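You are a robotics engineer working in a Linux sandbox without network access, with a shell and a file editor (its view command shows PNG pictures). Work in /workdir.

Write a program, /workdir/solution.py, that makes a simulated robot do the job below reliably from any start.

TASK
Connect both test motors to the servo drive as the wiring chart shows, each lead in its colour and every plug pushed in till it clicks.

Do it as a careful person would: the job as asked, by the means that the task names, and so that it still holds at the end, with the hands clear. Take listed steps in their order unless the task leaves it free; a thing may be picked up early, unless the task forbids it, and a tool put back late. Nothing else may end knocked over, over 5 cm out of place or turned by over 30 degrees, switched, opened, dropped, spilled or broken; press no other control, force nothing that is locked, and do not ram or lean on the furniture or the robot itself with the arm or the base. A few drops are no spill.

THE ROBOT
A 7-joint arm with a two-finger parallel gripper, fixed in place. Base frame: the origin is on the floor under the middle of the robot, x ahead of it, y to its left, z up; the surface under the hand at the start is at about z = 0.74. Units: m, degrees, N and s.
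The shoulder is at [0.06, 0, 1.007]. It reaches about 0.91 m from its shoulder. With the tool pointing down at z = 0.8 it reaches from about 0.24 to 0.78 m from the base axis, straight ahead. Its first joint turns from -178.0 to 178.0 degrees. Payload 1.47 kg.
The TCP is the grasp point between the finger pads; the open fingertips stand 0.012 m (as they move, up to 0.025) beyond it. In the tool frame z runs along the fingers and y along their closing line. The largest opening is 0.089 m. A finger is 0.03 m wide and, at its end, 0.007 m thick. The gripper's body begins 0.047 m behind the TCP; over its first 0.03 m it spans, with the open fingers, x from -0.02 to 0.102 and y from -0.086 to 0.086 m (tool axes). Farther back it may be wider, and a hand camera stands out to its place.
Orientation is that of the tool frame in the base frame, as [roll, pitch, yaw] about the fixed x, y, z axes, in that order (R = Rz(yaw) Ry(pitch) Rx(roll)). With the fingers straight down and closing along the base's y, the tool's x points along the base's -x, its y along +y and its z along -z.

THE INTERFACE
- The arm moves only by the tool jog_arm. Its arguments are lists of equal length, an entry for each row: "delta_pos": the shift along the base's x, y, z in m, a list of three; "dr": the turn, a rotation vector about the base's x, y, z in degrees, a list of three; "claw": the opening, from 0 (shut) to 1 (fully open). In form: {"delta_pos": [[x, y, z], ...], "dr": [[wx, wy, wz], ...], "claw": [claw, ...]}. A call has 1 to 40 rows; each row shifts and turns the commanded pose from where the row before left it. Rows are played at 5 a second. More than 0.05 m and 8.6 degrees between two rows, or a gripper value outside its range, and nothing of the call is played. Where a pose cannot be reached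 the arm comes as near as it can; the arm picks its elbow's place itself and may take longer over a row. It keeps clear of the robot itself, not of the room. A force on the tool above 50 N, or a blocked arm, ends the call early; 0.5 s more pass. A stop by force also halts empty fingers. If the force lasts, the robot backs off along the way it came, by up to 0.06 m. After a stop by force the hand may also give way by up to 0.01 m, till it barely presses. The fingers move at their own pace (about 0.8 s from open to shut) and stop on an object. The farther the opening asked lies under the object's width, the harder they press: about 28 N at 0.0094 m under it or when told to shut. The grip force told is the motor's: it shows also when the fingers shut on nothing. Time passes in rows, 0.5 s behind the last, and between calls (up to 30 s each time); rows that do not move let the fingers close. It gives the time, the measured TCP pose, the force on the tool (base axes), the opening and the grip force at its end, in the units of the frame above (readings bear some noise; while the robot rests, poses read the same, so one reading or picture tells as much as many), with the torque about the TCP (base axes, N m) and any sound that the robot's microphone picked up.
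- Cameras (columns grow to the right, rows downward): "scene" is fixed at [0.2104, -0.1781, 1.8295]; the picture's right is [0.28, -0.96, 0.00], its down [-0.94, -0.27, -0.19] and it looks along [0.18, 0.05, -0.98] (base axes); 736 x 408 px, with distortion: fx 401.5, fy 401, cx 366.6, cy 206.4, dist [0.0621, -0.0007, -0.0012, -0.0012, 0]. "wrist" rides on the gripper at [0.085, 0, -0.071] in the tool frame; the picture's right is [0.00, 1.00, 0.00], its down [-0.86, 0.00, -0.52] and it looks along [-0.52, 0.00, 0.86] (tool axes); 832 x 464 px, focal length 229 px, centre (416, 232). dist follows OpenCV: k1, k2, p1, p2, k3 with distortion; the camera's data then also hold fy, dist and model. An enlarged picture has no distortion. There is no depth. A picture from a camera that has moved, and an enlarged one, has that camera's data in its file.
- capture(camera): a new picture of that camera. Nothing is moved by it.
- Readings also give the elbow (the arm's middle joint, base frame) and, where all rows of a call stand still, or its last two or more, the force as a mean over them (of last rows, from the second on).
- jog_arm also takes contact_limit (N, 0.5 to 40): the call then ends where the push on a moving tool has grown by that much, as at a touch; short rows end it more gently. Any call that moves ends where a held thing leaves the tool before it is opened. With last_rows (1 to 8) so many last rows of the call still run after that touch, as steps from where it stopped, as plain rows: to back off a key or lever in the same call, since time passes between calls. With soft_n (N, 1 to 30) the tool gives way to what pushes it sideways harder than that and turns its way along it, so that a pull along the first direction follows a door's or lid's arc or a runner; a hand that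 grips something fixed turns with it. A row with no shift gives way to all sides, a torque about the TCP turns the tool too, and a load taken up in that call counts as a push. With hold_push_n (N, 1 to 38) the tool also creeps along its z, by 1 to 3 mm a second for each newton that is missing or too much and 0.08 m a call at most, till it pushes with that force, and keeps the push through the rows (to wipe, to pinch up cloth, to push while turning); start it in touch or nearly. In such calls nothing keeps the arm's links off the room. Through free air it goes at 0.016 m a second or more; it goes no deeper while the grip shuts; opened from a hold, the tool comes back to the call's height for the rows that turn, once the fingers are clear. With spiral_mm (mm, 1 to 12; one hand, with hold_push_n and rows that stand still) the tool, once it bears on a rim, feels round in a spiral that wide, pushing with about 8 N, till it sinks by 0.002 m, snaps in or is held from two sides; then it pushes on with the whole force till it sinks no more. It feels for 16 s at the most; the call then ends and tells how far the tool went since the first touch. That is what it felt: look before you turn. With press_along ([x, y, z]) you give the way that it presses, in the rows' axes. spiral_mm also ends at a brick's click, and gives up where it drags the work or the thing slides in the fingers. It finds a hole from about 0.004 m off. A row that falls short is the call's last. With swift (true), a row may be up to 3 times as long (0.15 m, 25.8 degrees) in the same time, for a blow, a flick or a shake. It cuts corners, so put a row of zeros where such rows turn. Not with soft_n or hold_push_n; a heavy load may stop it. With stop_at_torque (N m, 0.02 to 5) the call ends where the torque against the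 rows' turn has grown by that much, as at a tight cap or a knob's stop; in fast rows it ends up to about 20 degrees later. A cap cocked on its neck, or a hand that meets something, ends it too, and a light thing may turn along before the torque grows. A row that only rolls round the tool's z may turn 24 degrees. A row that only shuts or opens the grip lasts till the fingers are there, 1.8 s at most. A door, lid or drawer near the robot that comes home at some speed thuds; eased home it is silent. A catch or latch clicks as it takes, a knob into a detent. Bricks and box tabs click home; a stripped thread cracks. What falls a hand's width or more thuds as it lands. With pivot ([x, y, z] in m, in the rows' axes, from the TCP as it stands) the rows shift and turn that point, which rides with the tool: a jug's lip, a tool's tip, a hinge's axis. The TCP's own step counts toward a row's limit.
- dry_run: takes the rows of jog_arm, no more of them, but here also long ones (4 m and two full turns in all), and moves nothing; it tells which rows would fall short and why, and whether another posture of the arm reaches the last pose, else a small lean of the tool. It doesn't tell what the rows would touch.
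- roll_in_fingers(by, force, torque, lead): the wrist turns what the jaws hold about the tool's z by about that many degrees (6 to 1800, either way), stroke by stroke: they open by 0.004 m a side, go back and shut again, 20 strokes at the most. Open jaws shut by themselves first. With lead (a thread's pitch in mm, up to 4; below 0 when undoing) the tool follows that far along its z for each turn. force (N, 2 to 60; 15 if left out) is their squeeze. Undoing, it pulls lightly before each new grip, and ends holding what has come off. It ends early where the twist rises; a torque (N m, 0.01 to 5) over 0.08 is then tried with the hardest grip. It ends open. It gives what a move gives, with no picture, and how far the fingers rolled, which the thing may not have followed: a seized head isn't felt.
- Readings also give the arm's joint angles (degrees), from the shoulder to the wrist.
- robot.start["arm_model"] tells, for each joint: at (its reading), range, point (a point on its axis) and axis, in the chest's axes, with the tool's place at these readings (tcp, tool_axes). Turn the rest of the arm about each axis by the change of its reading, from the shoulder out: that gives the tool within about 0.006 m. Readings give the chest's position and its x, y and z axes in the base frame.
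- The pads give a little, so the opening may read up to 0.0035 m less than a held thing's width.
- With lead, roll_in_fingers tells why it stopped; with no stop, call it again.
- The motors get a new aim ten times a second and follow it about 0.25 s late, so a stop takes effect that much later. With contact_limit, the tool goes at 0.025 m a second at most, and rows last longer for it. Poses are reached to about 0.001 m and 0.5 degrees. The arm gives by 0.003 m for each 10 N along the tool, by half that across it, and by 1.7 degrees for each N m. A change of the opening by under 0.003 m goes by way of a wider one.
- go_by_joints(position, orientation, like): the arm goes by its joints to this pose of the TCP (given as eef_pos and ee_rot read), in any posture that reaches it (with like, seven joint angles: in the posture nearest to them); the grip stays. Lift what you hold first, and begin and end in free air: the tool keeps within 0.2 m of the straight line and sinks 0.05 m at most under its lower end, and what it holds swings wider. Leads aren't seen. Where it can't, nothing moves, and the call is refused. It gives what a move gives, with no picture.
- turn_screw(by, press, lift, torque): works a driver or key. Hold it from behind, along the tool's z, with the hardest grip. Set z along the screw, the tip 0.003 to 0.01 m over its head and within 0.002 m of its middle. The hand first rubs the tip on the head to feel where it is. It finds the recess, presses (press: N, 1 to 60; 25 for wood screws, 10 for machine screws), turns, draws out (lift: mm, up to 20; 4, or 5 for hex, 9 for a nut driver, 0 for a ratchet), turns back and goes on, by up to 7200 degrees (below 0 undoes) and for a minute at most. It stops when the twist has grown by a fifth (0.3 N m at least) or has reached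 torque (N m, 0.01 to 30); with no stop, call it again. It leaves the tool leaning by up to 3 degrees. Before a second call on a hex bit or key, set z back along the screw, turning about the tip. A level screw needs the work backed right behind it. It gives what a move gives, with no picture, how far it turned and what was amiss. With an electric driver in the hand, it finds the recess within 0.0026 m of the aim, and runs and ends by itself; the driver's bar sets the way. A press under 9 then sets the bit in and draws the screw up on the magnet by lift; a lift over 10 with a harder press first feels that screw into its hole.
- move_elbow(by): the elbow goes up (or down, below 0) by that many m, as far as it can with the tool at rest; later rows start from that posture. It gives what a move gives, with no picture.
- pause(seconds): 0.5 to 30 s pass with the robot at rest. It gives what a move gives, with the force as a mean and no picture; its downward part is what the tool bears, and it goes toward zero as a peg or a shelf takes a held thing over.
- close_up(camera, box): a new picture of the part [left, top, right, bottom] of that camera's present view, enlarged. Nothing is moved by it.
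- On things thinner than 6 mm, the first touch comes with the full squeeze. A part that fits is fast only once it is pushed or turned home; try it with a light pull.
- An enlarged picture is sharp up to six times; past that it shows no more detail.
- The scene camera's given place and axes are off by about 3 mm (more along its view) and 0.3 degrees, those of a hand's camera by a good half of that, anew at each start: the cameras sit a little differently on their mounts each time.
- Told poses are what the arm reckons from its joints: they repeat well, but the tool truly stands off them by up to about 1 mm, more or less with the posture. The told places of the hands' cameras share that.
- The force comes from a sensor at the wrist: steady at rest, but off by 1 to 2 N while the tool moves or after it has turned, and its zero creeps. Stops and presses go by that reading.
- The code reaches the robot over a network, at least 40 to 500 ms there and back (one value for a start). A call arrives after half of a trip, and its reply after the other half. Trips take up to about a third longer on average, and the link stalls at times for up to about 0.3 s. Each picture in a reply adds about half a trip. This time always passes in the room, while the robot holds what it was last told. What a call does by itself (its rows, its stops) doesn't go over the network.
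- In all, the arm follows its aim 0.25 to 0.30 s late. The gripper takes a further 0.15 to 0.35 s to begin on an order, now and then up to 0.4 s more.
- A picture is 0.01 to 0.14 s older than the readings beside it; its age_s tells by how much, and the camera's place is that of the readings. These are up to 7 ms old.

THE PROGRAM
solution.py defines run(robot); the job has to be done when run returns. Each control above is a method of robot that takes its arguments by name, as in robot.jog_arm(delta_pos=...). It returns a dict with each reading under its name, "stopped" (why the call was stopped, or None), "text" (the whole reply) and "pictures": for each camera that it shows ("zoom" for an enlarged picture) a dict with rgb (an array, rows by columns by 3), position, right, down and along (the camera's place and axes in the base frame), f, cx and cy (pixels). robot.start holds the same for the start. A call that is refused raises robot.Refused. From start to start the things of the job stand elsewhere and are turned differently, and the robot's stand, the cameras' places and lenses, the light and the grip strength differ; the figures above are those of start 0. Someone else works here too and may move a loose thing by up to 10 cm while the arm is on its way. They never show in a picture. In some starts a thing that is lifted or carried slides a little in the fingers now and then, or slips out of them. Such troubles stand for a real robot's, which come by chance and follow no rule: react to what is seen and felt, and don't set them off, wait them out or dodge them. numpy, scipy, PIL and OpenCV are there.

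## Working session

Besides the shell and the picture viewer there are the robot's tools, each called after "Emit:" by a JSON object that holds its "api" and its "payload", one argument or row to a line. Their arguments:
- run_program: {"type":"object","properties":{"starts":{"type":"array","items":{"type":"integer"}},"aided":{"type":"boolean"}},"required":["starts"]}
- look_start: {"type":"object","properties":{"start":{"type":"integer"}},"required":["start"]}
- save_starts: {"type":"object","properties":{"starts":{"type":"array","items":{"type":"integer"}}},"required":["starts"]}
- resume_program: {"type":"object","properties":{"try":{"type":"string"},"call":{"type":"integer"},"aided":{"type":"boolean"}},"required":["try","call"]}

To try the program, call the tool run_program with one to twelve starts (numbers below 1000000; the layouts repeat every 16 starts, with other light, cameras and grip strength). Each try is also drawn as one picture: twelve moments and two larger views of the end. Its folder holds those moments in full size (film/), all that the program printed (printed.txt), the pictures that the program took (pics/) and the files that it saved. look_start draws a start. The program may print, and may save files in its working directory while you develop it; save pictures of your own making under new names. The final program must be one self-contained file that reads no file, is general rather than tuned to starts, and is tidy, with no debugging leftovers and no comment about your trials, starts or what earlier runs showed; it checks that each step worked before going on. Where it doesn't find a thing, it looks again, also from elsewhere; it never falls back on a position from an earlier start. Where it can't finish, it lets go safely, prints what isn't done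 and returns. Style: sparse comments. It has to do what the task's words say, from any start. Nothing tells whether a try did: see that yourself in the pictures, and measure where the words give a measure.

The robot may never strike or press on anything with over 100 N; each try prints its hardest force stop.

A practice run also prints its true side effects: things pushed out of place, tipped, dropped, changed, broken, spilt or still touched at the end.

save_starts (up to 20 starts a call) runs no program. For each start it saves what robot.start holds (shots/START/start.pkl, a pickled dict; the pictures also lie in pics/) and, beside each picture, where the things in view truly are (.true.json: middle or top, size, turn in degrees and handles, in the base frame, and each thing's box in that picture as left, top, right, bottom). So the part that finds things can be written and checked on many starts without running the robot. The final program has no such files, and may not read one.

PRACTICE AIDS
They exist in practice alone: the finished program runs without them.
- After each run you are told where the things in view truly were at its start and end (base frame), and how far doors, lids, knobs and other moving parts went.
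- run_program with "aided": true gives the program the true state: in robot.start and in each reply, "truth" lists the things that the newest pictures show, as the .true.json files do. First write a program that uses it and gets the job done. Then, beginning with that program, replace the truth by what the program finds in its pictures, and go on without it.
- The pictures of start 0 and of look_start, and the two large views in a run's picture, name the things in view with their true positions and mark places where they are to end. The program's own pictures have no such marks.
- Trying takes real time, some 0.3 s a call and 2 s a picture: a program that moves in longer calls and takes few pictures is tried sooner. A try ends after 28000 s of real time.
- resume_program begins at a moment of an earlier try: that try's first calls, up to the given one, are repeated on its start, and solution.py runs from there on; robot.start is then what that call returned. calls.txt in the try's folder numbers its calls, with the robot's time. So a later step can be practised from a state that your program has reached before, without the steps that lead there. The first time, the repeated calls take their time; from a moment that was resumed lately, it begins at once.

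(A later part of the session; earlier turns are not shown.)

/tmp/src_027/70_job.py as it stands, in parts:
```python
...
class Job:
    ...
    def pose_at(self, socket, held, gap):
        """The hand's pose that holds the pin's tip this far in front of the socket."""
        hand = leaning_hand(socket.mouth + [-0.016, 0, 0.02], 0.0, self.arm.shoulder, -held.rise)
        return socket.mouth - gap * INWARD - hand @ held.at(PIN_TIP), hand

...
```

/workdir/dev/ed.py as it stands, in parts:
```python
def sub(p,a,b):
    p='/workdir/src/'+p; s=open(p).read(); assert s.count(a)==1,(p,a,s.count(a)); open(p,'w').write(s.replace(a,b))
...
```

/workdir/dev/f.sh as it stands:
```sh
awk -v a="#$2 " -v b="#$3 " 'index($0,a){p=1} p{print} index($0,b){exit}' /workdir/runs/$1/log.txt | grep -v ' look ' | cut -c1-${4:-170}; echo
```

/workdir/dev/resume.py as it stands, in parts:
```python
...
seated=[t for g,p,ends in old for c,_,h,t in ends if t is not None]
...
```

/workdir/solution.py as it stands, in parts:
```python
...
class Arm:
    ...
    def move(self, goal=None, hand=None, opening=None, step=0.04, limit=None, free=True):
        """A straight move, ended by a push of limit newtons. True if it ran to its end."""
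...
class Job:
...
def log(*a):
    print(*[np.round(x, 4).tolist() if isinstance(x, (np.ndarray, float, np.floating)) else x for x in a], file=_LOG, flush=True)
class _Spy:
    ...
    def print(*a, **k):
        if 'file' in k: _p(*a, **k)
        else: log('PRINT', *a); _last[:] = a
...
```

```bash
cd /workdir && cat src/70_job.py src/90_run.py | tail -n +421; python3 dev/show.py 028_start193:327,331,335,339
```

```text
        try:
            plug, obstacles = self.examine(plug, skew)
            ways = DIRECT_WAYS if attempts[-1:] == ["grip"] else DIRECT_WAYS + SLIDING_WAYS
            least_room = -0.007 if attempts[-2:] == ["pull"] * 2 else 0.0005
            grip = self.plan_grip(plug, skew, socket, obstacles, ways, least_room)
        except Trouble:
            attempts.append("look")
            if attempts[-3:] != ["look"] * 3 and sum(map(plug.resembles, self.phantoms)) < 2:
                raise
            grip = None
        if grip is None or attempts[-3:] == ["grip"] * 3:
            attempts.append("pull")
            self.pull_free(lead, end, fussy=attempts[-4:] != ["pull"] * 4)
            return
        attempts.append("grip")
        held = self.pick(plug, grip)
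        try:
            self.lift(plug, grip, obstacles)
            self.carry(socket, held)
            self.insert(lead.goals[end], held)
        except Trouble:
            if self.arm.width > 0.002:
                self.lay_down(lead, end, held)
            raise

    def seat_again(self, plug):
        """Takes a plug that sticks loosely in its socket, draws it back and pushes it home."""
        self.wind_for([(plug.centre, 0.0)])
        position, hand, opening = plug.at(GRIP_STATIONS[0]) + 0.018 * UP, frame(0), opening_for(plug)
        self.arm.move(np.r_[position[:2], CLEAR_Z - 0.025], hand, opening)
        held = self.pick(plug, Grip(position, hand, opening, position, opening))
        self.arm.move(*self.pose_at(socket, held, 0.012), step=0.003)
        self.insert(plug.terminal, held)

    def heed_sounds(self):
        if self.arm.heard("pop"):
            self.doubted |= set(self.seated)
        self.arm.sounds = ""

    def next_step(self, side):
        """The terminal to attend to and what to do there; None if all twelve were seen to be home."""
        for attempt in range(3):
            self.heed_sounds()
            if len(self.seated) < len(TERMINALS):
                self.look_over(side)
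            else:
                self.doubted |= set(self.seated)
            count = len(self.seated)
            slack, self.doubted = self.inspect(self.doubted), set()
            if slack:
                return slack[0].terminal, lambda: self.seat_again(slack[0])
            if len(self.seated) == len(TERMINALS):
                return None
            if len(self.seated) == count and any(plug.terminal is None for lead in self.leads for plug in lead.ends):
                lead, end = choose_plug(self.leads, self.sockets, self.arm.shoulder, side, self.attempts)
                if lead.ends[end].centre[1] * side > -0.12 or attempt:
                    log('WORK', lead.ends[end].colour, TERMINALS[lead.goals[end]], lead.ends[end].centre, lead.ends[end].heading)  # DEV
                    return lead.goals[end], lambda: self.work_on(lead, end)
            side = -side
        raise Trouble("the remaining plugs are nowhere to be seen")

    def connect_all(self):
        for _ in range(60):
            step = retry(self.next_step, [self.arm.side, -self.arm.side])
            if step is None:
                return
            terminal, action = step
            try:
                action()
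            except (Trouble, self.robot.Refused) as trouble:
                print(f"The plug for {TERMINALS[terminal]}: {trouble}.")
                log('TROUBLE', trouble)  # DEV
                self.let_go()


def run(robot):
    job = Job(robot)
    try:
        job.prepare()
        job.connect_all()
    except (Trouble, robot.Refused) as trouble:
        print(f"Stopping: {trouble}.")
    job.let_go()
    missing = [name for k, name in enumerate(TERMINALS) if k not in job.seated]
    if missing:
        print(f"Not plugged in: {', '.join(missing)}.")
    else:
        print("All twelve plugs have clicked in as the chart shows.")
```

View /workdir/v/a.png

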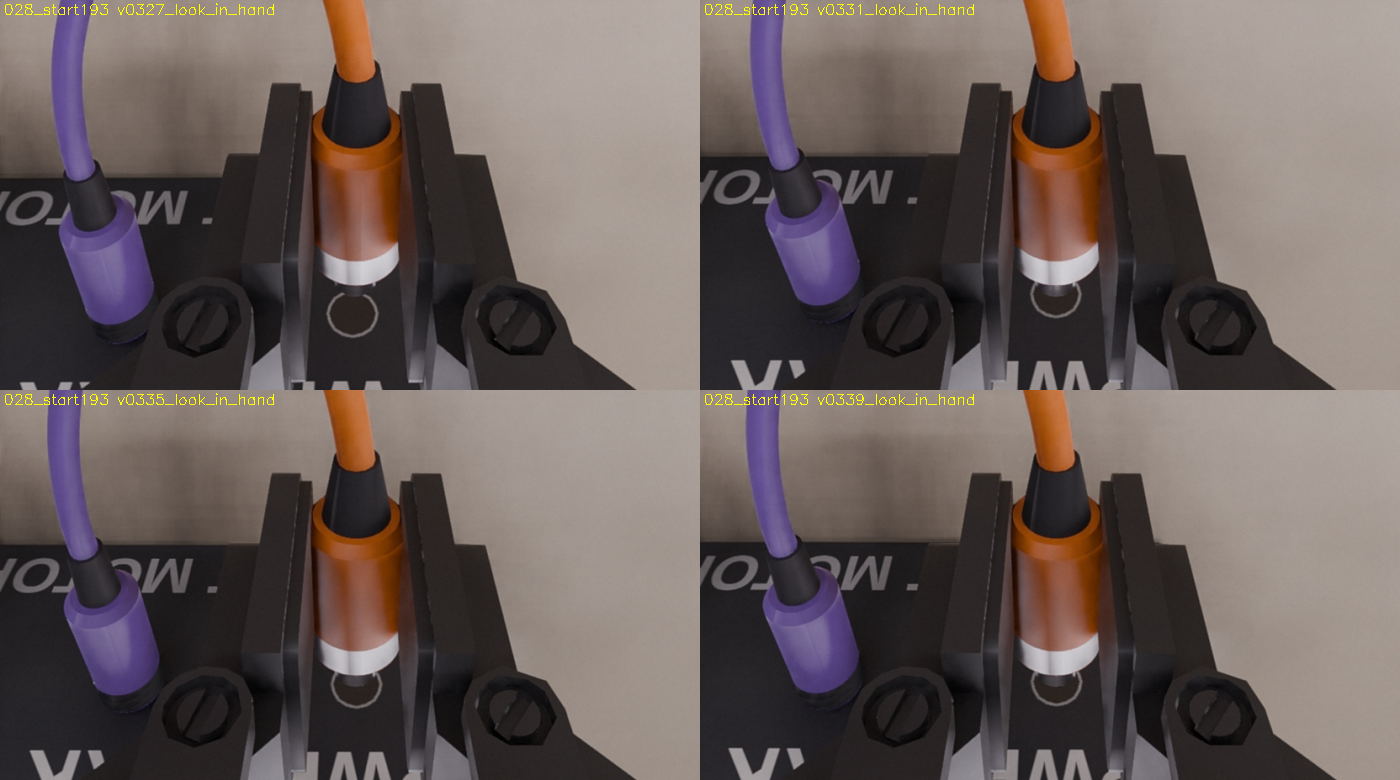

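```bash
cd /workdir && python3 -m pyflakes solution.py 2>&1 | head; python3 -m pylint --version 2>&1 | head -2; cat dev/build.sh; ls dev; grep -n "def seat_again" -A10 /tmp/src_023/70_job.py
```

```text
python3.13: No module named pyflakes
python3.13: No module named pylint
#!/bin/bash
cd /workdir
if [ "$1" = final ]; then cat src/*.py | grep -v '# DEV$' > solution.py; else cat src/*.py dev/hooks.py > solution.py; fi
python3 -m py_compile solution.py; date
base.py
build.sh
cand.py
cmp.py
diffplan.py
ed.py
ends.py
f.sh
first.pkl
first.py
fitm.py
geo.py
hooks.py
inhand.py
lib.py
m1.py
m2.py
mont.py
moves.py
replan.py
rest.py
resume.py
retrace.py
ring2.py
seq.py
seq2.py
show.py
show.sh
socks.py
states.py
sum.py
t1.py
t2.py
x_run.py
441:    def seat_again(self, plug):
442-        """Takes a plug that sticks loosely in its socket, draws it back and pushes it home."""
443-        socket = self.sockets[plug.terminal]
444-        self.wind_for([(plug.centre, socket.heading)])
445-        position, hand, opening = plug.at(GRIP_STATIONS[0]) + 0.018 * UP, frame(socket.heading), opening_for(plug)
446-        self.arm.move(np.r_[position[:2], CLEAR_Z - 0.025], hand, opening)
447-        held = self.pick(plug, Grip(position, hand, opening, position, opening))
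448-        self.arm.move(*self.pose_at(socket, held, 0.012), step=0.003)
449-        self.insert(plug.terminal, held)
450-
451-    def heed_sounds(self):
```

```bash
cd /workdir && python3 - <<'E'
exec(open('dev/ed.py').read())
sub('src/70_job.py','self.arm.move(*self.pose_at(socket, held, 0.012), step=0.003)','self.arm.move(*self.pose_at(self.sockets[plug.terminal], held, 0.012), step=0.003)')
E
cat > dev/lint.py <<'E'
import ast, builtins, dis, sys, types, re
src=open('/workdir/solution.py').read()
code=compile(src,'solution.py','exec')
m=types.ModuleType('solution'); sys.modules['solution']=m
exec(code,m.__dict__)
def walk(c):
    yield c
    for k in c.co_consts:
        if isinstance(k,types.CodeType): yield from walk(k)
for c in walk(code):
    for i in dis.get_instructions(c):
        if i.opname=='LOAD_GLOBAL' and i.argval not in m.__dict__ and not hasattr(builtins,i.argval):
            print('undefined',i.argval,c.co_name,i.positions.lineno)
tree=ast.parse(src)
words=re.findall(r'\w+',src)
from collections import Counter
n=Counter(words)
for node in ast.walk(tree):
    if isinstance(node,(ast.FunctionDef,ast.ClassDef)) and n[node.name]<2 and node.name not in('run','__init__'): print('unused',node.name)
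    if isinstance(node,ast.FunctionDef):
        st={x.id for x in ast.walk(node) if isinstance(x,ast.Name) and isinstance(x.ctx,ast.Store)}|{a.arg for a in node.args.args}
        ld={x.id for x in ast.walk(node) if isinstance(x,ast.Name) and isinstance(x.ctx,ast.Load)}
        for k in st-ld-{'_','self','cls'}: print('unused local',k,node.name)
for k in m.__dict__:
    if not k.startswith('__') and n[k]<2 and k!='run': print('unused global',k)
# attributes
attrs=Counter(x.attr for x in ast.walk(tree) if isinstance(x,ast.Attribute) and not (isinstance(x.value,ast.Name) and x.value.id in('np','cv2','ndimage','itertools','optimize','sparse','Rotation')))
import numpy as np
known=set(dir(np.ndarray))|set(dir(list))|set(dir(dict))|set(dir(str))|set(dir(set))|set(dir(np.linalg))
own=set()
for node in ast.walk(tree):
    if isinstance(node,ast.FunctionDef): own.add(node.name)
    if isinstance(node,ast.Attribute) and isinstance(node.ctx,ast.Store): own.add(node.attr)
    if isinstance(node,ast.AnnAssign): own.add(node.target.id)
print('other attrs',sorted(set(attrs)-known-own))
for i,l in enumerate(src.splitlines(),1):
    if len(l)>120 or l!=l.rstrip() or 'DEV' in l: print('line',i,len(l))
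print(len(src.splitlines()),'lines')
E
bash dev/build.sh final; python3 dev/lint.py; grep -n "socket[s]*\(\[[^]]*\]\)*\.\(heading\|axes\)" solution.py
```

```text
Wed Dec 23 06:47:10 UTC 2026
undefined socket seat_again 1586
other attrs ['INK', 'Refused', 'as_euler', 'as_matrix', 'as_rotvec', 'close_up', 'dry_run', 'from_iterable', 'go_by_joints', 'jog_arm', 'sliding_window_view', 'start', 'stride_tricks', 'x']
1640 linesTraceback (most recent call last):
  File "<stdin>", line 2, in <module>
  File "<string>", line 2, in sub
FileNotFoundError: [Errno 2] No such file or directory: '/workdir/src/src/70_job.py'
```

```bash
cd /workdir && cat src/50_survey.py src/60_plan.py
```

```text
# ---------------------------------------------------------------- the leads on the bench

def lattice(*axes):
    return np.array(list(itertools.product(*axes)))


def length_of(path):
    return float(np.linalg.norm(np.diff(path, axis=0), axis=1).sum())


def resample(path, spacing):
    run = np.r_[0, np.cumsum(np.linalg.norm(np.diff(path, axis=0), axis=1))]
    stations = np.linspace(0, run[-1], max(round(run[-1] / spacing), 3) + 1)
    return np.column_stack([np.interp(stations, run, column) for column in path.T])


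def draped(path, ends):
    """Heights along a cable, which comes down from each seated plug to the bench."""
    run = np.arange(len(path)) * LINK
    lift = np.zeros(len(path))
    for plug, distance in zip(ends, (run, run[::-1])):
        if plug.terminal is not None:
            lift = np.maximum(lift, np.cos(np.minimum(distance / 0.15, 1) * np.pi / 2) ** 2)
    return TABLE + 0.003 + lift * (SOCKET_HEIGHT - 0.003)


def fit_cable(views, colour, place, heading):
    """The place and heading at which a cable passes near the given ones, on the bench or above it."""
    guesses = lattice(np.arange(-0.025, 0.0251, 0.001), np.arange(0.003, 0.06, 0.003), range(-36, 37, 4))
    aside, height, turn = guesses.T
    places = np.r_[place[:2], TABLE] + np.outer(aside, frame(heading)[:, 1]) + np.outer(height, UP)
    ways = np.c_[np.cos(np.radians(heading + turn)), np.sin(np.radians(heading + turn)), 0 * turn]
    stretches = places[:, None] + np.linspace(-0.015, 0.015, 9)[:, None] * ways[:, None]
    scores = []
    for view in views:
        ridge = cv2.GaussianBlur(view.colours[colour], (0, 0), 4) - cv2.GaussianBlur(view.colours[colour], (0, 0), 14)
        scores.append(sample(ridge, view.project(stretches)).mean(1))
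    best = np.argmax(np.mean(scores, 0) - 5 * np.abs(aside) - height)
    log('   cable', guesses[best], np.array(scores)[:, best])  # DEV
    if np.min(scores, 0)[best] < 0.12:
        raise Trouble("its cable is no longer where it was seen")
    return places[best], heading + turn[best]


def smooth_routes(cost, allowed, starts, headings):
    """Like routes, for ways that leave each start at its heading and bend no tighter than a cable does."""
    angles = np.arange(16) * np.pi / 8
    strides = np.round(3 * np.c_[np.cos(angles), np.sin(angles)]).astype(int)
    pixels = np.argwhere(allowed[3:-3, 3:-3])[:, ::-1] + 3
    index = np.full(cost.shape[::-1], -1)
    index[tuple(pixels.T)] = np.arange(len(pixels))
    edges = []
    for way, stride in enumerate(strides):
        ahead = index[tuple((pixels + stride).T)]
        here = np.flatnonzero(ahead >= 0)
        toll = np.hypot(*stride) * sample(cost, pixels[here, None] + np.outer((1 / 6, 1 / 2, 5 / 6), stride)).mean(1)
        edges += [(toll + 1.5 * abs(bend), 16 * here + (way + bend) % 16, 16 * ahead[here] + way)
                  for bend in (-1, 0, 1)]
    toll, first, second = map(np.concatenate, zip(*edges))
    graph = sparse.csr_matrix((toll, (first, second)), shape=(16 * len(pixels),) * 2)

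    def nodes(i, turn):
        nearest = np.argsort(np.linalg.norm(pixels - starts[i], axis=1))[:7]
        return (16 * nearest[:, None] + (round((headings[i] + turn) / 22.5) + np.arange(-1, 2)) % 16).ravel()

    found, arrivals = {}, [nodes(j, 180) for j in range(len(starts))]
    for i in range(len(starts) - 1):
        distance, before, _ = dijkstra(graph, indices=nodes(i, 0), return_predecessors=True, min_only=True)
        for j in range(i + 1, len(starts)):
            way = [arrivals[j][distance[arrivals[j]].argmin()]]
            while before[way[-1]] >= 0:
                way.append(before[way[-1]])
            inner = pixels[np.array(way[-2:0:-1], int) // 16]
            found[i, j] = (min(distance[way[0]], 2000.0), np.vstack([starts[i], inner, starts[j]]))
    return found


@dataclass(eq=False)
class Lead:
    ends: list
    path: np.ndarray
    goals: tuple = ()
    doubt: float = 0.0
    on_top: np.ndarray = ()  # the points of the path at which nothing was seen to lie on it

    @property
    def seated(self):
        return [plug for plug in self.ends if plug.terminal is not None]

    def path_from(self, end):
        return self.path[::-1] if end else self.path

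    def uncovered_at(self, places):
        return len(self.on_top) > 0 and cdist(places, self.on_top).min(1).max() < LINK / 2

    def joints(self, end):
        """The lead as a chain on the bench: each plug is one link, and the cable between them JOINTS - 1."""
        path = self.path_from(end)[:, :2]
        return np.vstack([self.ends[end].at(COLLAR)[:2], resample(path, length_of(path) / (JOINTS - 1)),
                          self.ends[1 - end].at(COLLAR)[:2]])

    def points(self):
        return np.vstack([self.path] + [plug.outline() for plug in self.ends])


class Survey:
    """The bench from above, out of pictures that were all taken from one place."""

    def __init__(self, views):
        self.eye = views[0].position
        self.views = views  # DEV
        self.sheet = Sheet.spanning([0, 0, TABLE + 0.007], INWARD, LEFT, (-0.48, 0.03), (-0.66, 0.66), 0.0015)
        self.colours = {name: np.max([v.flatten(v.colours[name], self.sheet) for v in views], 0) for name in HUES}
        self.dark = np.max([v.flatten(v.dark, self.sheet) for v in views], 0)

    def slid_to(self, places, z):
        """Places moved along their lines of sight to another height."""
        rays = np.asarray(places) - self.eye
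        return self.eye + rays * np.expand_dims((z - self.eye[2]) / rays[..., 2], -1)

    def pixel(self, places):
        return self.sheet.pixel(self.slid_to(places, self.sheet.corner[2]))

    def others(self, colour):
        return np.max([s for name, s in self.colours.items() if name != colour], 0)

    def shows(self, plug):
        return sample(self.colours[plug.colour], self.pixel(plug.at(np.linspace(-0.012, 0.004, 5)))).max() > 0.4

    def loose_plugs(self, colour, seated):
        """The likeliest plugs of a colour apart from the seated ones, best first, each with its score."""
        own = np.clip(self.colours[colour] / 0.7, 0, 1)
        other = cv2.dilate(np.clip((self.others(colour) - 0.15) / 0.4, 0, 1), np.ones((2, 2), np.uint8)) * (1 - own)
        thick = (cv2.GaussianBlur(own, (0, 0), 2.2) > 0.5 - 0.6 * cv2.GaussianBlur(other, (0, 0), 2.2).clip(0, 0.6))
        thick = thick.astype(np.uint8)
        for plug in seated:
            a, b = self.pixel(plug.at(np.array([BOOT_END, BODY_FRONT]))).round().astype(int).tolist()
            cv2.line(thick, a, b, 0, 13)
        centres = np.argwhere(thick)[:, ::-1]
        if not len(centres):
            return []
        r, body = BODY_RADIUS[colour], np.linspace(-0.013, 0.006, 6)
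        flesh, flanks = lattice(body, np.linspace(-1, 1, 5) * (r - 0.0015)), lattice(body, (-r - 0.004, r + 0.004))
        boot, nose = lattice((-0.025, -0.022, -0.019), (-0.001, 0.001)), lattice((0.013, 0.021, 0.025), (-0.002, 0.002))
        tail = lattice((-0.036, -0.032), (0.0,))
        best, headings = np.zeros((2, *own.shape), np.float32), np.zeros((2, *own.shape))
        for heading in range(-90, 270, 6):
            turn, back = frame(heading)[:2, :2] / self.sheet.pitch, int(heading >= 90)

            def share(image, points):
                pixels = centres[:, None] + points @ turn.T
                return sample(image, pixels).mean(1) / (1 - 0.7 * sample(other, pixels).mean(1))

            score = (share(own, flesh) - 0.7 * share(own, flanks) + 0.5 * share(self.dark, boot)
                     - 0.25 * share(own, boot) - 0.5 * share(own, nose) + 0.2 * share(own, tail))
            better = score > best[back, centres[:, 1], centres[:, 0]]
            best[back, centres[better, 1], centres[better, 0]] = score[better]
            headings[back, centres[better, 1], centres[better, 0]] = wrap(heading)
        plugs = []
        for back in (0, 1):
            for pixel, score in itertools.islice(peaks(best[back], 0.012 / self.sheet.pitch, 0.35), 12):
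                centre = np.r_[self.sheet.place(pixel)[:2], TABLE + r]
                plugs.append((Plug(colour, centre, headings[back, pixel[1], pixel[0]]), score))
        return sorted(plugs, key=lambda found: -found[1])[:18]

    def trace(self, colour, seated, connections, phantoms):
        """The leads of a colour, one for each connection: the plugs that cables of the right length join.

        phantoms are plugs that a closer look did not bear out.
        """
        found = [(plug, 1.5) for plug in seated]
        if len(seated) < 2 * len(connections):
            found += [(plug, score - 0.4 * sum(map(plug.resembles, phantoms)))
                      for plug, score in self.loose_plugs(colour, seated)]
        if len(found) < 2 * len(connections):
            return ()
        plugs, scores = zip(*found)
        own, other = (cv2.dilate(tint, np.ones((2, 2), np.uint8))[::2, ::2]
                      for tint in (self.colours[colour], self.others(colour)))
        cost = np.where(own > 0.4, 2.0 - own, np.where((other > 0.4) | (self.dark[::2, ::2] > 0.7), 8.0, 24.0))
        allowed = (ndimage.distance_transform_edt(own <= 0.4) < 8) | (other > 0.15)
        ways = smooth_routes(cost.astype(np.float32), allowed, self.pixel([plug.at(BOOT_END) for plug in plugs]) / 2,
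                             [plug.heading + 180 for plug in plugs])
        uncovered = self.colours[colour] - self.others(colour)

        def lead_for(pair, connection):
            ends = [plugs[i] for i in pair]
            path = resample(self.sheet.place(2.0 * ways[pair][1]), LINK)
            path[1:-1] = ndimage.gaussian_filter1d(path, 1.0, axis=0, mode="nearest")[1:-1]
            unseen = max(ways[pair][0] * self.sheet.pitch - 0.9 * length_of(path), 0.0)
            path = resample(self.slid_to(path, draped(path, ends)), LINK)
            goals = connection if ends[0].centre[1] > ends[1].centre[1] else connection[::-1]
            if any(plug.terminal not in (None, goal) for plug, goal in zip(ends, goals)):
                goals = goals[::-1]
            misfit = np.interp(abs(length_of(path) - CABLE_LENGTH), (0.015, 0.07, 0.37), (0.0, 0.22, 0.9))
            doubt = np.interp(unseen + misfit, (0, 0.5, 3.5), (0, 0.5, 1.5)) + 0.7 * sum(1.5 - scores[i] for i in pair)
            return Lead(ends, path, goals, doubt, path[sample(uncovered, self.pixel(path)) > -0.1])

        def apart(ends):
            return pdist([plug.at(-0.003) for plug in ends]).min() > 0.011

        options = []
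        for connection in connections:
            wanted = {plug.terminal for plug in seated} & set(connection)
            pairs = [pair for pair in ways if {plugs[i].terminal for i in pair} - {None} == wanted]
            options.append(sorted((lead_for(pair, connection) for pair in pairs), key=lambda lead: lead.doubt)[:50])

        def misgiving(leads):
            far = sum(plug.centre[1] * np.sign(sum(lead.goals) - 11) for lead in leads for plug in lead.ends)
            return sum(lead.doubt for lead in leads) + 0.05 * far

        return next((leads for leads in sorted(itertools.product(*options), key=misgiving)
                     if apart([plug for lead in leads for plug in lead.ends])), ())


# ---------------------------------------------------------------- planning

def room_for_fingers(centre, heading, opening, points):
    """How far the points lie outside the patch that the two fingers cover; below 0 if one is inside."""
    if not len(points):
        return 1.0
    local = np.abs((points[:, :2] - centre[:2]) @ frame(heading)[:2, :2])
    return float((local - [0.015, opening / 2 + 0.007]).max(1).min())


def opening_for(plug, skew=0.0):
    return 2 * plug.radius + 0.008 + 0.0007 * abs(skew)


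def room_at_plug(plug, points, skew=0.0):
    return max(room_for_fingers(plug.at(station), plug.heading + skew, opening_for(plug, skew) - 0.001, points)
               for station in GRIP_STATIONS)


def crossing(plug, points, first, last):
    """The lowest station between these two at which something lies across the plug, or None."""
    along, aside, _ = ((points - plug.centre) @ frame(plug.heading)).T
    near = (along > first) & (along < last) & (np.abs(aside) < plug.radius + 0.003)
    return along[near].min() if min(np.sum(aside[near] > 0), np.sum(aside[near] < 0)) > 3 else None


def hand_is_clear(position, hand, opening, seated):
    """Whether the hand in this pose keeps off the housings and the seated plugs."""
    slices = ((-FINGERTIP, 0.015, 0.007), (-0.005, 0.015, 0.013), (0.015, 0.015, 0.022),
              (0.03, 0.018, 0.034), (0.047, 0.02, 0.05), (0.077, 0.04, 0.06))
    corners = [(a * depth, b * (opening / 2 + width), z)
               for z, depth, width in slices for a in (-1, 1) for b in (-1, 1)]
    points = position + np.array(corners + [(-0.104, b * 0.025, 0.057) for b in (-1, 1)]) @ hand.T
    tops = TABLE + np.select([points[:, 0] < 0.004, points[:, 0] < 0.035], [0.079, 0.094], 0.11)
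    if np.any((points[:, 0] > -0.0015) & (np.abs(points[:, 1]) < 0.39) & (points[:, 2] < tops)):
        return False
    for plug in seated:
        x, y, z = ((plug.outline() + plug.radius * UP - position) @ hand).T
        width = np.interp(z, [s[0] for s in slices], [s[2] for s in slices])
        if np.any((z > -FINGERTIP) & (np.abs(x) < 0.018) & (np.abs(y) < opening / 2 + width)):
            return False
    return True


def hemmed_in(plug, seated):
    return not hand_is_clear(plug.at(GRIP_STATIONS[-1]) + 0.02 * UP, plug.axes, 0.026, seated)


def play(place, heading, shoulder, side):
    """Degrees that the last joint has to spare in this pose, with the wrist wound for this side."""
    way = (place - shoulder)[:2]
    return side * (bearing(way) - heading) + np.interp(np.linalg.norm(way), (0.45, 0.6, 0.72), (42, 28, 0))


def skew_for(plug, socket, foreign, shoulder):
    """How far askew the fingers close on a plug, and so turn it, if only thus the wrist lasts as far as the socket."""
    side = np.sign(bearing(socket.mouth - shoulder))
    lack = 10 - play(plug.centre, plug.heading, shoulder, side)
    needed = 0 < lack < 32 and play(socket.mouth, 0.0, shoulder, -side) < 5
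    return -side * lack if needed and room_at_plug(plug, foreign, -side * lack) > 0.001 else 0.0


def lean_needed(position, shoulder):
    """Degrees by which the fingers must swing outward for the arm to reach this place."""
    height = position[2] + 0.15 - shoulder[2]
    span = 0.076 + np.sqrt(max((REACH - 0.076) ** 2 - height ** 2, 0.0))
    return max(0.0, np.degrees((np.linalg.norm((position - shoulder)[:2]) - span) / 0.15))


def leaning_hand(position, heading, shoulder, pitch=None):
    """The hand frame for this heading, pitched (unless that is given) and rolled as the arm's reach asks."""
    lean, outward = lean_needed(position, shoulder), np.radians(bearing(position - shoulder) - heading)
    if pitch is None:
        pitch = lean * np.cos(outward)
    roll = np.clip(max(lean - pitch * np.cos(outward), 0.0) / (np.sin(outward) or 1.0), -12, 12) if lean else 0.0
    return frame(heading) @ Rotation.from_euler("x", roll, degrees=True).as_matrix() @ frame(0, pitch)


def pitch_of(hand):
    return float(np.degrees(np.arcsin(hand[2, 0])))


def drawn_in(place, shoulder, radius):
    """The place, moved back from the rig till it is within this radius of the shoulder."""
    x = shoulder[0] + np.sqrt(max(radius ** 2 - (place[1] - shoulder[1]) ** 2, 0.09))
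    return np.array([min(place[0], x), place[1], place[2]])


def dragged(lead, end, joint, place, plug=None):
    """How a lead comes to lie when one of its joints is taken to a place, and by how much each link turns.

    Its shape is the one that takes the least bending and sliding. With plug, that end is held in this pose.
    """
    before, ends = lead.joints(end), [plug or lead.ends[end], lead.ends[1 - end]]
    steps = np.diff(before, axis=0)
    lengths, angles = np.linalg.norm(steps, axis=1), np.unwrap(np.arctan2(steps[:, 1], steps[:, 0]))
    stiffness, friction, guess = STIFFNESS[ends[0].colour], np.r_[1.0, np.full(JOINTS, 0.085), 1.0], angles
    if plug is not None:
        before[0], friction[:7] = plug.at(COLLAR)[:2], (100, 0, 0, 0, 0, 0, 0)
        fading = np.clip(1 - np.arange(len(steps)) / 8, 0, 1)
        guess = angles + fading * np.radians(plug.heading - lead.ends[end].heading)
    if ends[1].terminal is not None:
        friction[-6:] = 0, 0, 0, 0, 100, 100

    def shape(a):
        points = np.cumsum(np.r_[[[0, 0]], lengths[:, None] * np.c_[np.cos(a), np.sin(a)]], 0)
        return points - points[joint] + place[:2]

    def work(a):
        points, bends = shape(a), np.diff(a - angles)
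        slides = np.hypot(np.linalg.norm(points - before, axis=1), 0.003)
        forces = (points - before) * (friction / slides)[:, None]
        forces[joint] -= forces.sum(0)
        (dx, dy), (fx, fy) = np.diff(points, axis=0).T, np.cumsum(forces, 0)[:-1].T
        return (stiffness * bends @ bends / 2 + friction @ slides,
                dy * fx - dx * fy - stiffness * np.diff(np.r_[0, bends, 0]))

    best = optimize.minimize(work, guess, jac=True, method="BFGS", options={"gtol": 3e-4}).x
    points = shape(best)
    for i, (collar, boot) in enumerate((points[:2], points[:-3:-1])):
        if ends[i].terminal is None:
            centre = np.r_[boot - BOOT_END * unit(collar - boot), TABLE + ends[i].radius]
            ends[i] = Plug(ends[i].colour, centre, bearing(collar - boot))
    path = resample(points[1:-1], LINK)
    path, order = np.c_[path, draped(path, ends)], -1 if end else 1
    return Lead(ends[::order], path[::order], lead.goals), np.degrees(best - angles)


def carried(lead, end, plug):
    """How a lead comes to lie when this end is taken to the pose of plug."""
    return dragged(lead, end, 1, plug.at(BOOT_END), plug)[0]


def awkwardness(plug, shoulder):
    """How far a loose plug lies outside the part of the bench where it is safe and easy to take."""
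    x, y, _ = plug.centre
    reach = np.linalg.norm((plug.centre - shoulder)[:2])
    outside = max(-0.26 - x, x + 0.055, abs(y) - 0.44, 0.28 - reach, reach - 0.7, 0.0)
    return outside + 0.0002 * max(abs(plug.heading) - 50, 0)


def risk(plug, points, seated, doubt):
    """The chance that these things leave no room for gripping a plug whose place is known to within doubt."""
    if seated and hemmed_in(plug, seated):
        return 1.4
    return 0.5 - 0.5 * np.tanh((room_at_plug(plug, points) - 0.003) / doubt)


def entanglement(lead, end, moved, other):
    """How much this move of a lead would drag another one that lies across it."""
    path, after = lead.path_from(end), moved.path_from(end)
    crossings, count = ndimage.label(cdist(path[:, :2], other.points()[:, :2]).min(1) < 0.006)
    # A plug that is swept along while its other end is fixed gets wound in among the cables.
    necks = [other.path_from(k)[:9, :2] for k in (0, 1) if other.seated == [other.ends[1 - k]]]
    total = 0.0
    for label in range(1, count + 1):
        at = np.flatnonzero(crossings == label)
        if len(other.on_top) and lead.uncovered_at(path[at]):
            continue
        sweeps = any(cdist(path[at, :2], neck).min() < 0.006 for neck in necks)
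        weight = 0.7 if len(other.seated) == 2 else 2.5 + sweeps * (20 if len(other.on_top) else 5)
        total += weight * np.linalg.norm(path[at[0], :2] - after[at[0] * len(after) // len(path), :2])
    return total


def choose_plug(leads, sockets, shoulder, side, attempts):
    """The (lead, end) to plug in next: the first of the order in which the leads hinder each other least."""
    stages = []
    for lead in leads:
        homes = [Plug.seated_in(sockets[goal], plug.colour, goal) for plug, goal in zip(lead.ends, lead.goals)]
        now = sum(1 << end for end in (0, 1) if lead.ends[end].terminal is not None)
        stages.append({now: lead})
        for state, end in ((0, 0), (0, 1), (1, 1), (2, 0)):
            if state in stages[-1]:
                stages[-1][state | 1 << end] = carried(stages[-1][state], end, homes[end])

    @cache
    def hindrance(i, state, end, j, other_state):
        lead, other = stages[i][state], stages[j][other_state]
        plug = lead.ends[end]
        doubt = np.sqrt(0.004 ** 2 + 0.012 ** 2 * ((lead is not leads[i]) + (other is not leads[j])))
        # A plug is the harder to draw free the nearer it lies to the rig, above all if its other end is fixed.
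        harm = np.interp(plug.centre[0], (-0.15, -0.06), (0.5, 1.0 + 0.5 * len(lead.seated)))
        if i == j:
            return harm * risk(plug, lead.path_from(end)[20:], lead.seated, doubt) + 15 * awkwardness(plug, shoulder)
        chance = risk(plug, other.points(), other.seated, doubt)
        # A cable that crosses just behind a plug closes up on it if its lead moves, or carries it off from below.
        neck = leads[i].path_from(end)[:8]
        neck = neck[cdist(neck, leads[j].path).min(1) < 0.006]
        if len(neck) and (lead is not leads[i] if other is leads[j] else leads[i].uncovered_at(neck)):
            chance = max(chance, 0.9)
        drag = entanglement(lead, end, stages[i][state | 1 << end], other)
        return harm * chance + drag + 0.05 * (len(other.seated) == 1)

    @cache
    def options(states):
        """For each plug that may be next, its cost and the least cost of all the rest."""
        found = {}
        for (i, state), end in itertools.product(enumerate(states), (0, 1)):
            if not state >> end & 1:
                rest = options(states[:i] + (state | 1 << end,) + states[i + 1:])
                found[i, end] = (sum(hindrance(i, state, end, j, other) for j, other in enumerate(states)),
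                                 min(map(sum, rest.values()), default=0.0))
        return found

    def total(option):
        (i, end), (cost, rest) = option
        far_side = np.sign(5.5 - np.mean(leads[i].goals)) != side
        return 1.1 * cost + rest + 0.1 * far_side + 0.3 * max(len(attempts[leads[i].goals[end]]) - 1, 0)

    first = options(tuple(min(stage) for stage in stages))
    log('   plan', {TERMINALS[leads[o[0][0]].goals[o[0][1]]]: (round(float(o[1][0]), 2), round(float(total(o)), 2)) for o in first.items()})  # DEV
    dev_pull['dp'] = (options, hindrance, stages)  # DEV
    (i, end), _ = min(first.items(), key=total)
    return leads[i], end


def in_the_way(lead, end, leads):
    """Points of all that lies on the bench, apart from this plug and its cable."""
    return np.vstack([other.points() for other in leads if other is not lead] + [lead.ends[1 - end].outline()])


def openness(lead, end, foreign, seated, shoulder):
    """How well a plug lies for being taken, up to 0.02."""
    plug = lead.ends[end]
    room = room_at_plug(plug, np.vstack([foreign, lead.path_from(end)[20:]]))
    return (min(room, 0.02) - 0.5 * awkwardness(plug, shoulder) - 0.2 * max(plug.centre[0] + 0.1, 0.0)
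            - 0.02 * (plug.centre[0] > -0.1 and hemmed_in(plug, seated)))


def strain(turns):
    """What is lost in openness when a cable springs back from these turns of its links."""
    return 5e-6 * np.sum(np.diff(turns) ** 2)


def plan_pull(lead, end, leads, shoulder, tried):
    """For a plug that can't be gripped: where to pinch its cable, the cable's heading there, the shift and the turn."""
    joints, foreign = np.c_[lead.joints(end), np.full(JOINTS + 2, TABLE + FINGERTIP)], in_the_way(lead, end, leads)
    seated = [plug for other in leads for plug in other.seated]
    link = np.linalg.norm(joints[2] - joints[1])

    def within_reach(place, heading):
        return (not lean_needed(place, shoulder) and np.linalg.norm((place - shoulder)[:2]) > 0.22
                and hand_is_clear(place, frame(heading), PINCH_OPENING, seated))

    def beyond(shape, k):
        """All that the fingers must keep off while they hold joint k."""
        return np.vstack([foreign, shape.path_from(end)[round((k - 1) * link / LINK) + 14:]])

    holds = []
    for k in range(2, JOINTS - 4):
        heading = facing_rig(bearing(joints[k - 1] - joints[k + 1]))
        room = room_for_fingers(joints[k], heading, PINCH_OPENING, beyond(lead, k)) - 0.003
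        repeats = sum(np.linalg.norm((joints[k] - place)[:2]) < 0.025 for place in tried)
        if within_reach(joints[k], heading):
            holds.append((1.5 * min(room, 0.005) + 2.0 * min(room, 0.0) - 0.05 * k * link - 0.01 * repeats, k, heading))
    pulls = []
    for hold, k, heading in sorted(holds)[-4:]:
        for length, way in itertools.product(np.arange(0.025, 0.15, 0.02), range(0, 360, 20)):
            shift = length * frame(way)[:, 0]
            goal = joints[k] + shift
            slack = (JOINTS - k) * link - 0.03 - np.linalg.norm(goal - joints[-2])
            if (lead.seated and slack < 0) or not -0.31 < goal[0] < -0.06 or abs(goal[1]) > 0.46:
                continue
            after, turns = dragged(lead, end, k, goal)
            turn = np.clip(heading + turns[k - 1:k + 1].mean(), -110, 110) - heading
            others = beyond(after, k)
            swept = min(room_for_fingers(joints[k] + t * shift, heading + t * turn, 0.005, others)
                        for t in np.linspace(0.125, 1, 8))
            shoved = max((after.ends[end].centre - lead.ends[end].centre) @ lead.ends[end].axes[:, 0], 0.0)
            worth = (hold + openness(after, end, foreign, seated, shoulder) + 2.0 * min(swept, 0.003)
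                     - 0.05 * length - 0.4 * shoved - strain(turns))
            if within_reach(goal, heading + turn):
                pulls.append((worth, np.r_[joints[k, :2], TABLE + 0.003], heading, shift, turn))
                dev_pull[worth] = (after, k, hold, swept, np.sum(np.diff(turns) ** 2))  # DEV
    if not pulls:
        raise Trouble("its cable offers no free hold")
    log('   pull', *max(pulls, key=lambda pull: pull[0]), *dev_pull[max(p[0] for p in pulls)][1:])  # DEV
    dev_pull['best'] = dev_pull[max(p[0] for p in pulls)][0]  # DEV
    return max(pulls, key=lambda pull: pull[0])[1:]


dev_pull = {}  # DEV
def plan_rest(lead, end, leads, near, shoulder, side):
    """Poses in which a held plug would stay lying on the bench, the best for taking it up again first."""
    foreign, seated = in_the_way(lead, end, leads), [plug for other in leads for plug in other.seated]
    partner, rests = lead.ends[1 - end].at(BOOT_END)[:2], []
    for place in lattice(np.arange(-0.22, -0.05, 0.015), near[1] + np.arange(-0.15, 0.151, 0.015)):
        if 0.05 < np.linalg.norm(place - partner) < 0.3:
            after, turns = dragged(lead, end, 0, place)
            plug = after.ends[end]
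            if play(plug.centre, plug.heading, shoulder, side) > 3:
                detour = length_of(np.array([near, plug.centre, lead.ends[end].centre])[:, :2])
                rests.append((min(openness(after, end, foreign, seated, shoulder), 0.01) - strain(turns)
                              - 0.001 * max(abs(plug.heading) - 30, 0) - 0.08 * detour, plug))
    return [plug for _, plug in sorted(rests, key=lambda rest: -rest[0])]
```

```bash
cd /workdir && python3 - <<'E'
exec(open('dev/ed.py').read())
sub('70_job.py','self.arm.move(*self.pose_at(socket, held, 0.012), step=0.003)','self.arm.move(*self.pose_at(self.sockets[plug.terminal], held, 0.012), step=0.003)')
E
bash dev/build.sh final; python3 dev/lint.py; cat dev/resume.py; cat dev/x_run.py | head -40; cat dev/hooks.py; sed -n '/^def plan_pull/,/^def plan_rest/p' solution.py | tail -8
```

```text
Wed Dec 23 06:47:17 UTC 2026
other attrs ['INK', 'Refused', 'as_euler', 'as_matrix', 'as_rotvec', 'close_up', 'dry_run', 'from_iterable', 'go_by_joints', 'jog_arm', 'sliding_window_view', 'start', 'stride_tricks', 'x']
1640 lines
# resume.py rundir call : DEV build whose prepare() restores the state of that run
import sys,glob,pickle,subprocess,numpy as np
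r='/workdir/runs/'+sys.argv[1]; n=int(sys.argv[2])
subprocess.run(['bash','/workdir/dev/build.sh'])
num=lambda f:int(f.split('/')[-1][1:5])
v=pickle.load(open(min((f for f in glob.glob(r+'/v*survey.pkl') if num(f)>n),key=num),'rb'))
old=pickle.load(open(min((f for f in glob.glob(r+'/l[0-9]*.pkl') if num(f)>n),key=num),'rb'))
seated=[t for g,p,ends in old for c,_,h,t in ends if t is not None]
mouths=next(l for l in open(r+'/log.txt') if l.startswith('mouths'))[7:].strip()
open('/workdir/solution.py','a').write(f'''
def _prep(self):
    arm=self.arm; arm.turn=np.array({v['turn'].tolist()}); arm.origin=np.array({v['origin'].tolist()}); arm.camera_shift=np.array({v['shift'].tolist()})
    arm.aim,arm.aim_hand=arm.position,arm.hand
    self.wiring=[('orange', 0, 4), ('orange', 6, 9), ('purple', 1, 3), ('purple', 8, 10), ('green', 2, 5), ('green', 7, 11)]
    self.sockets=[Socket(np.array([0,m[1],0.7818]),k in (0,4,6,9)) for k,m in enumerate({mouths})]
    log('mouths', np.array([s.mouth for s in self.sockets]))
    self.seated={{k:self.plug_wanted_in(k) for k in {seated}}}
Job.prepare=_prep
_ns=Job.next_step; _cnt=[0]
def _next(self,side):
    _cnt[0]+=1
    if _cnt[0]>{int(sys.argv[3]) if len(sys.argv)>3 else 999}:
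        self.look_over(side); log('WORK end end [0]'); return None
    return _ns(self,side)
Job.next_step=_next
''')
def _run(robot):
    job = Job(robot); job.prepare(); arm = job.arm
    Arm.look = lambda *a, **k: None
    for x, y in ((-0.2, 0.33), (-0.1, 0.15), (-0.22, 0.0), (-0.1, -0.15), (-0.2, -0.33)):
        res = []
        for h in (-165, -110, -60, 60, 110, 165):
            side = 1 if y > 0 else -1
            arm.rise(CLEAR_Z - 0.02); arm.wind(side)
            arm.move(drawn_in([-0.125, 0.17 * side, TABLE + 0.36], arm.shoulder, 0.57), frame(0, -12))
            p = np.array([x, y, 0.747]); s = job.sockets[int(np.argmin([abs(s.mouth[1] - y) for s in job.sockets]))]
            log('CASE', x, y, h)
            try:
                job.wind_for([(p, h), (s.mouth - [0.03, 0, 0], 0)]); job.look_down_on(p, h, 0.025)
                top = np.linalg.norm((arm.position + arm.hand @ CAMERA - p)[:2])
                job.hover(p, h)
                res.append('%d:%+d top%d down%d sock%d' % (h, arm.side, top * 1000, arm.can_follow([(p + 0.02 * UP, frame(h))]), arm.can_follow([(s.mouth + [-0.05, 0, 0.04], frame(0))])))
            except Trouble as t: res.append('%d:FAIL' % h)
        log('RES', x, y, res)
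    arm.rise(CLEAR_Z)

# ================= development hooks =================
import pickle as _pk
_LOG = open('log.txt', 'w')
_N = [0]
def log(*a):
    print(*[np.round(x, 4).tolist() if isinstance(x, (np.ndarray, float, np.floating)) else x for x in a], file=_LOG, flush=True)
class _Spy:
    def __init__(s, r): s._r = r; s.start = r.start; s.Refused = r.Refused; s.truth = r.start.get('truth'); s.n = 0
    def __getattr__(s, name):
        def call(**kw):
            s.n += 1; _N[0] = s.n
            r = getattr(s._r, name)(**kw)
            if r.get('pictures'): s.truth = r.get('truth')
            if 'eef_pos' in r:
                extra = [l[:150] for l in r['text'].split('\n') if not l.startswith(('t:', 'eef', 'ee_rot', 'contact_f', 'torque', 'grip_w', 'grasp_f', 'joint', 'elbow', 'chest', 'mean f'))]
                log('    #%d' % s.n, name[:3], 't', r['t'], r['eef_pos'], 'F', r['contact_force'], 'w', r['grip_width'], 'J', [int(j) for j in r['joint angles']], kw.get('contact_limit', ''), *extra)
            elif name == 'dry_run': log('    #%d dry' % s.n, r['text'][:200])
            return r
        return call
_look = Arm.look
def _look2(self, *a, **k):
    import sys
    v = _look(self, *a, **k)
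    f = sys._getframe(1)
    while f.f_code.co_name in ('look_at', '<listcomp>'): f = f.f_back
    v.tag = '%04d_%s' % (_N[0], f.f_code.co_name)
    _pk.dump(dict(jpg=cv2.imencode('.jpg', v.rgb[:, :, ::-1].astype(np.uint8), [cv2.IMWRITE_JPEG_QUALITY, 97, cv2.IMWRITE_JPEG_SAMPLING_FACTOR, cv2.IMWRITE_JPEG_SAMPLING_FACTOR_444])[1], position=v.position, matrix=v.matrix, turn=self.turn, origin=self.origin, tcp=self.position, hand=self.hand, width=self.width, shift=self.camera_shift, truth=self.robot.truth), open('v%s.pkl' % v.tag, 'wb'))
    log('    #%d look' % _N[0], v.tag)
    return v
Arm.look = _look2
_run = run
def run(robot):
    import builtins
    _p = builtins.print
    def print(*a, **k):
        if 'file' in k: _p(*a, **k)
        else: log('PRINT', *a); _last[:] = a
    _last = []; builtins.print = print
    try: _run(_Spy(robot))
    finally: builtins.print = _p
    _p(*_last)
def dev_truth(job, tag, plug, score):
    arm = job.arm; T = [t for t in job.robot.truth or [] if t['name'] == plug.colour + ' plug']
    msg = ''
    if T:
        t = min(T, key=lambda t: np.linalg.norm(arm.turn.T @ (np.array(t['centre']) - arm.origin) - plug.centre))
        err = plug.centre - arm.turn.T @ (np.array(t['centre']) - arm.origin)
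        msg = 'err mm %s yaw %.1f tilt %s' % (np.round(err * 1000, 1).tolist(), (plug.heading + bearing(arm.turn[:, 0]) - t['yaw']) % 180 - 90, t['tilt'])
    log('  ', tag, plug.centre, round(plug.heading, 1), round(plug.rise, 1), 'score', round(score, 2), msg)
def dev_survey(job, survey):
    tiles = survey.views
    im = np.max([v.flatten(v.rgb, survey.sheet) for v in tiles], 0)
    im = cv2.resize(np.ascontiguousarray(im[:, :, ::-1].astype(np.uint8)), None, fx=1.5, fy=1.5)
    for lead in job.leads:
        for p in survey.pixel(lead.path[::2]): cv2.circle(im, (p * 1.5 + .25).round().astype(int).tolist(), 1, (255, 255, 255), -1)
        for e in lead.ends:
            a, b = (survey.pixel(e.at(np.array([0, 0.04]))) * 1.5 + .25).round().astype(int).tolist()
            cv2.line(im, a, b, (0, 0, 255) if e.terminal is None else (255, 0, 0), 1)
    log('   survey s%04d' % _N[0], ' '.join('%d/%.2f' % (length_of(l.path) * 1000, l.doubt) for l in job.leads), job.doubted)
    _pk.dump([(l.goals, l.path, [(e.colour, e.centre, e.heading, e.terminal) for e in l.ends]) for l in job.leads], open('l%04d.pkl' % _N[0], 'wb'))
    cv2.imwrite('s%04d.jpg' % _N[0], im.transpose(1, 0, 2)[::-1, ::-1][:440, 90:-90])
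            if within_reach(goal, heading + turn):
                pulls.append((worth, np.r_[joints[k, :2], TABLE + 0.003], heading, shift, turn))
    if not pulls:
        raise Trouble("its cable offers no free hold")
    return max(pulls, key=lambda pull: pull[0])[1:]


def plan_rest(lead, end, leads, near, shoulder, side):
```

```bash
cd /workdir && grep -n "WORK\|survey s" runs/028_start193/log.txt | head -8; bash dev/f.sh 028_start193 20 32 120; head -c 600 runs/028_start193/calls.txt
```

```text
66:   survey s0032 366/0.38 378/-0.06 372/0.28 377/0.07 377/-0.24 377/-0.22 set()
68:WORK purple X6 [-0.0555, -0.2145, 0.7465] 0.0
107:   survey s0053 366/0.39 378/-0.07 374/0.25 384/0.05 377/-0.23 378/-0.35 set()
109:WORK purple right BRK [-0.051, -0.2925, 0.7465] -6.0
148:   survey s0074 366/0.38 378/-0.06 371/0.26 379/0.00 378/-0.24 376/-0.04 set()
150:WORK orange right PWR [-0.126, -0.114, 0.7485] -30.0
188:   survey s0095 367/0.41 387/-0.04 374/0.24 378/0.05 380/-0.20 379/-0.06 set()
195:   survey s0100 373/0.05 389/-0.00 375/0.08 380/0.00 372/-0.11 380/0.26 set()
    #20 jog t 30.8 [0.4787, 0.3872, 0.8653] F [0.0, -0.1, -0.3] w 0.0888 J [-4, 40, 59, 98, -38, 63, -157] 
    #22 jog t 32.6 [0.5541, 0.3119, 0.8651] F [-0.4, 0.4, -0.5] w 0.0888 J [-12, 43, 58, 94, -39, 65, -168] 
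    #24 jog t 34.2 [0.5536, 0.311, 0.9109] F [-0.3, 0.2, -0.1] w 0.0888 J [-13, 40, 61, 91, -36, 70, -170] 
    #25 jog t 36.3 [0.3645, 0.3035, 1.0069] F [-0.3, 0.3, -0.3] w 0.0888 J [-49, 37, 111, 118, -35, 79, -163] 
    #26 go_ t 44.5 [0.3645, 0.3033, 1.007] F [0.7, -0.1, 0.0] w 0.0888 J [138, 38, -111, 117, 36, 80, 168] 
    #27 jog t 46.9 [0.6294, 0.236, 0.865] F [0.7, 0.2, -0.4] w 0.0888 J [63, 50, -59, 84, 44, 71, 133] 
socket [-0.0034, 0.3317, 0.7818] 2 0.0005
socket [-0.0031, 0.2815, 0.7816] 2 0.0005
socket [-0.0029, 0.2315, 0.7819] 3 0.0008
socket [-0.0029, 0.1214, 0.7827] 3 0.0005
socket [-0.0027, 0.0715, 0.7825] 3 0.0005
socket [-0.0025, 0.0214, 0.7824] 3 0.0003
socket [-0.0022, -0.0286, 0.7822] 3 0.0003
socket [-0.0022, -0.0786, 0.7822] 3 0.0002
socket [-0.0021, -0.1288, 0.7821] 3 0.0003
socket [-0.0024, -0.2385, 0.7832] 3 0.0004
socket [-0.0027, -0.2882, 0.7841] 2 0.0002
socket [-0.0024, -0.3377, 0.7838] 2 0.0002
socket [0.0129, -0.2841, 0.7876] 2 0.0009
socket [-0.0034, 0.3317, 0.7818] 2 0.0005
socket [-0.0033, 0.2815, 0.7817] 2 0.0005
socket [-0.003, 0.2314, 0.782] 3 0.0008
socket [-0.003, 0.1214, 0.7828] 3 0.0005
socket [-0.0027, 0.0714, 0.7826] 3 0.0005
socket [-0.0026, 0.0214, 0.7825] 3 0.0004
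socket [-0.0022, -0.0286, 0.7822] 3 0.0004
socket [-0.0022, -0.0787, 0.7822] 3 0.0002
socket [-0.0019, -0.1288, 0.782] 3 0.0003
socket [-0.0026, -0.2384, 0.7834] 3 0.0004
socket [-0.0027, -0.2882, 0.784] 2 0.0001
socket [-0.0023, -0.3379, 0.7837] 2 0.0002
offplane [-0.0001, -0.0003, 0.0001, 0.0003, 0.0002, 0.0001, 0.0, -0.0, -0.0002, -0.0001, 0.0001, -0.0]
mouths [[-0.0, 0.335, 0.7824], [-0.0, 0.2851, 0.7824], [0.0, 0.235, 0.7824], [0.0, 0.1251, 0.7824], [0.0, 0.075, 0.7824]
    #29 jog t 57.3 [0.6294, 0.2354, 0.8706] F [0.7, 0.0, 0.3] w 0.0888 J [63, 50, -60, 84, 44, 71, 133] 
    #30 jog t 59.5 [0.4584, 0.2698, 1.1007] F [1.1, -0.1, 0.1] w 0.0888 J [89, 29, -76, 77, 22, 105, 151] 

1 1.0 s jog_arm
2 3.5 s jog_arm
3 7.2 s go_by_joints
4 8.8 s jog_arm
5 9.1 s close_up
6 12.1 s jog_arm
7 12.3 s close_up
8 15.2 s jog_arm
9 15.4 s close_up
10 18.3 s jog_arm
11 18.6 s close_up
12 21.5 s jog_arm
13 21.8 s close_up
14 24.2 s jog_arm
15 24.4 s close_up
16 26.0 s jog_arm
17 26.3 s close_up
18 28.0 s jog_arm
19 28.2 s close_up
20 30.8 s jog_arm
21 31.0 s close_up
22 32.6 s jog_arm
23 32.9 s close_up
24 34.2 s jog_arm
25 36.3 s jog_arm
26 44.5 s go_by_joints
27 46.9 s jog_arm
28 47.1 s close_up
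29 57.3 s jog_arm
30 59.5 s jog_arm
31 59.8 s close_up
32 60.2 s close_up
33 64.8 s jog_a
```

```bash
cd /workdir && python3 dev/resume.py 028_start193 29 3 && cat >> solution.py <<'E'
_ins=Job.insert; _once=[0]
def _insert(self,terminal,held):
    _ins(self,terminal,held)
    if not _once[0]:
        _once[0]=1; self.seated.pop(terminal); log('FORGOT',terminal)
Job.insert=_insert
E
```

```text
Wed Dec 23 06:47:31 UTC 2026
```

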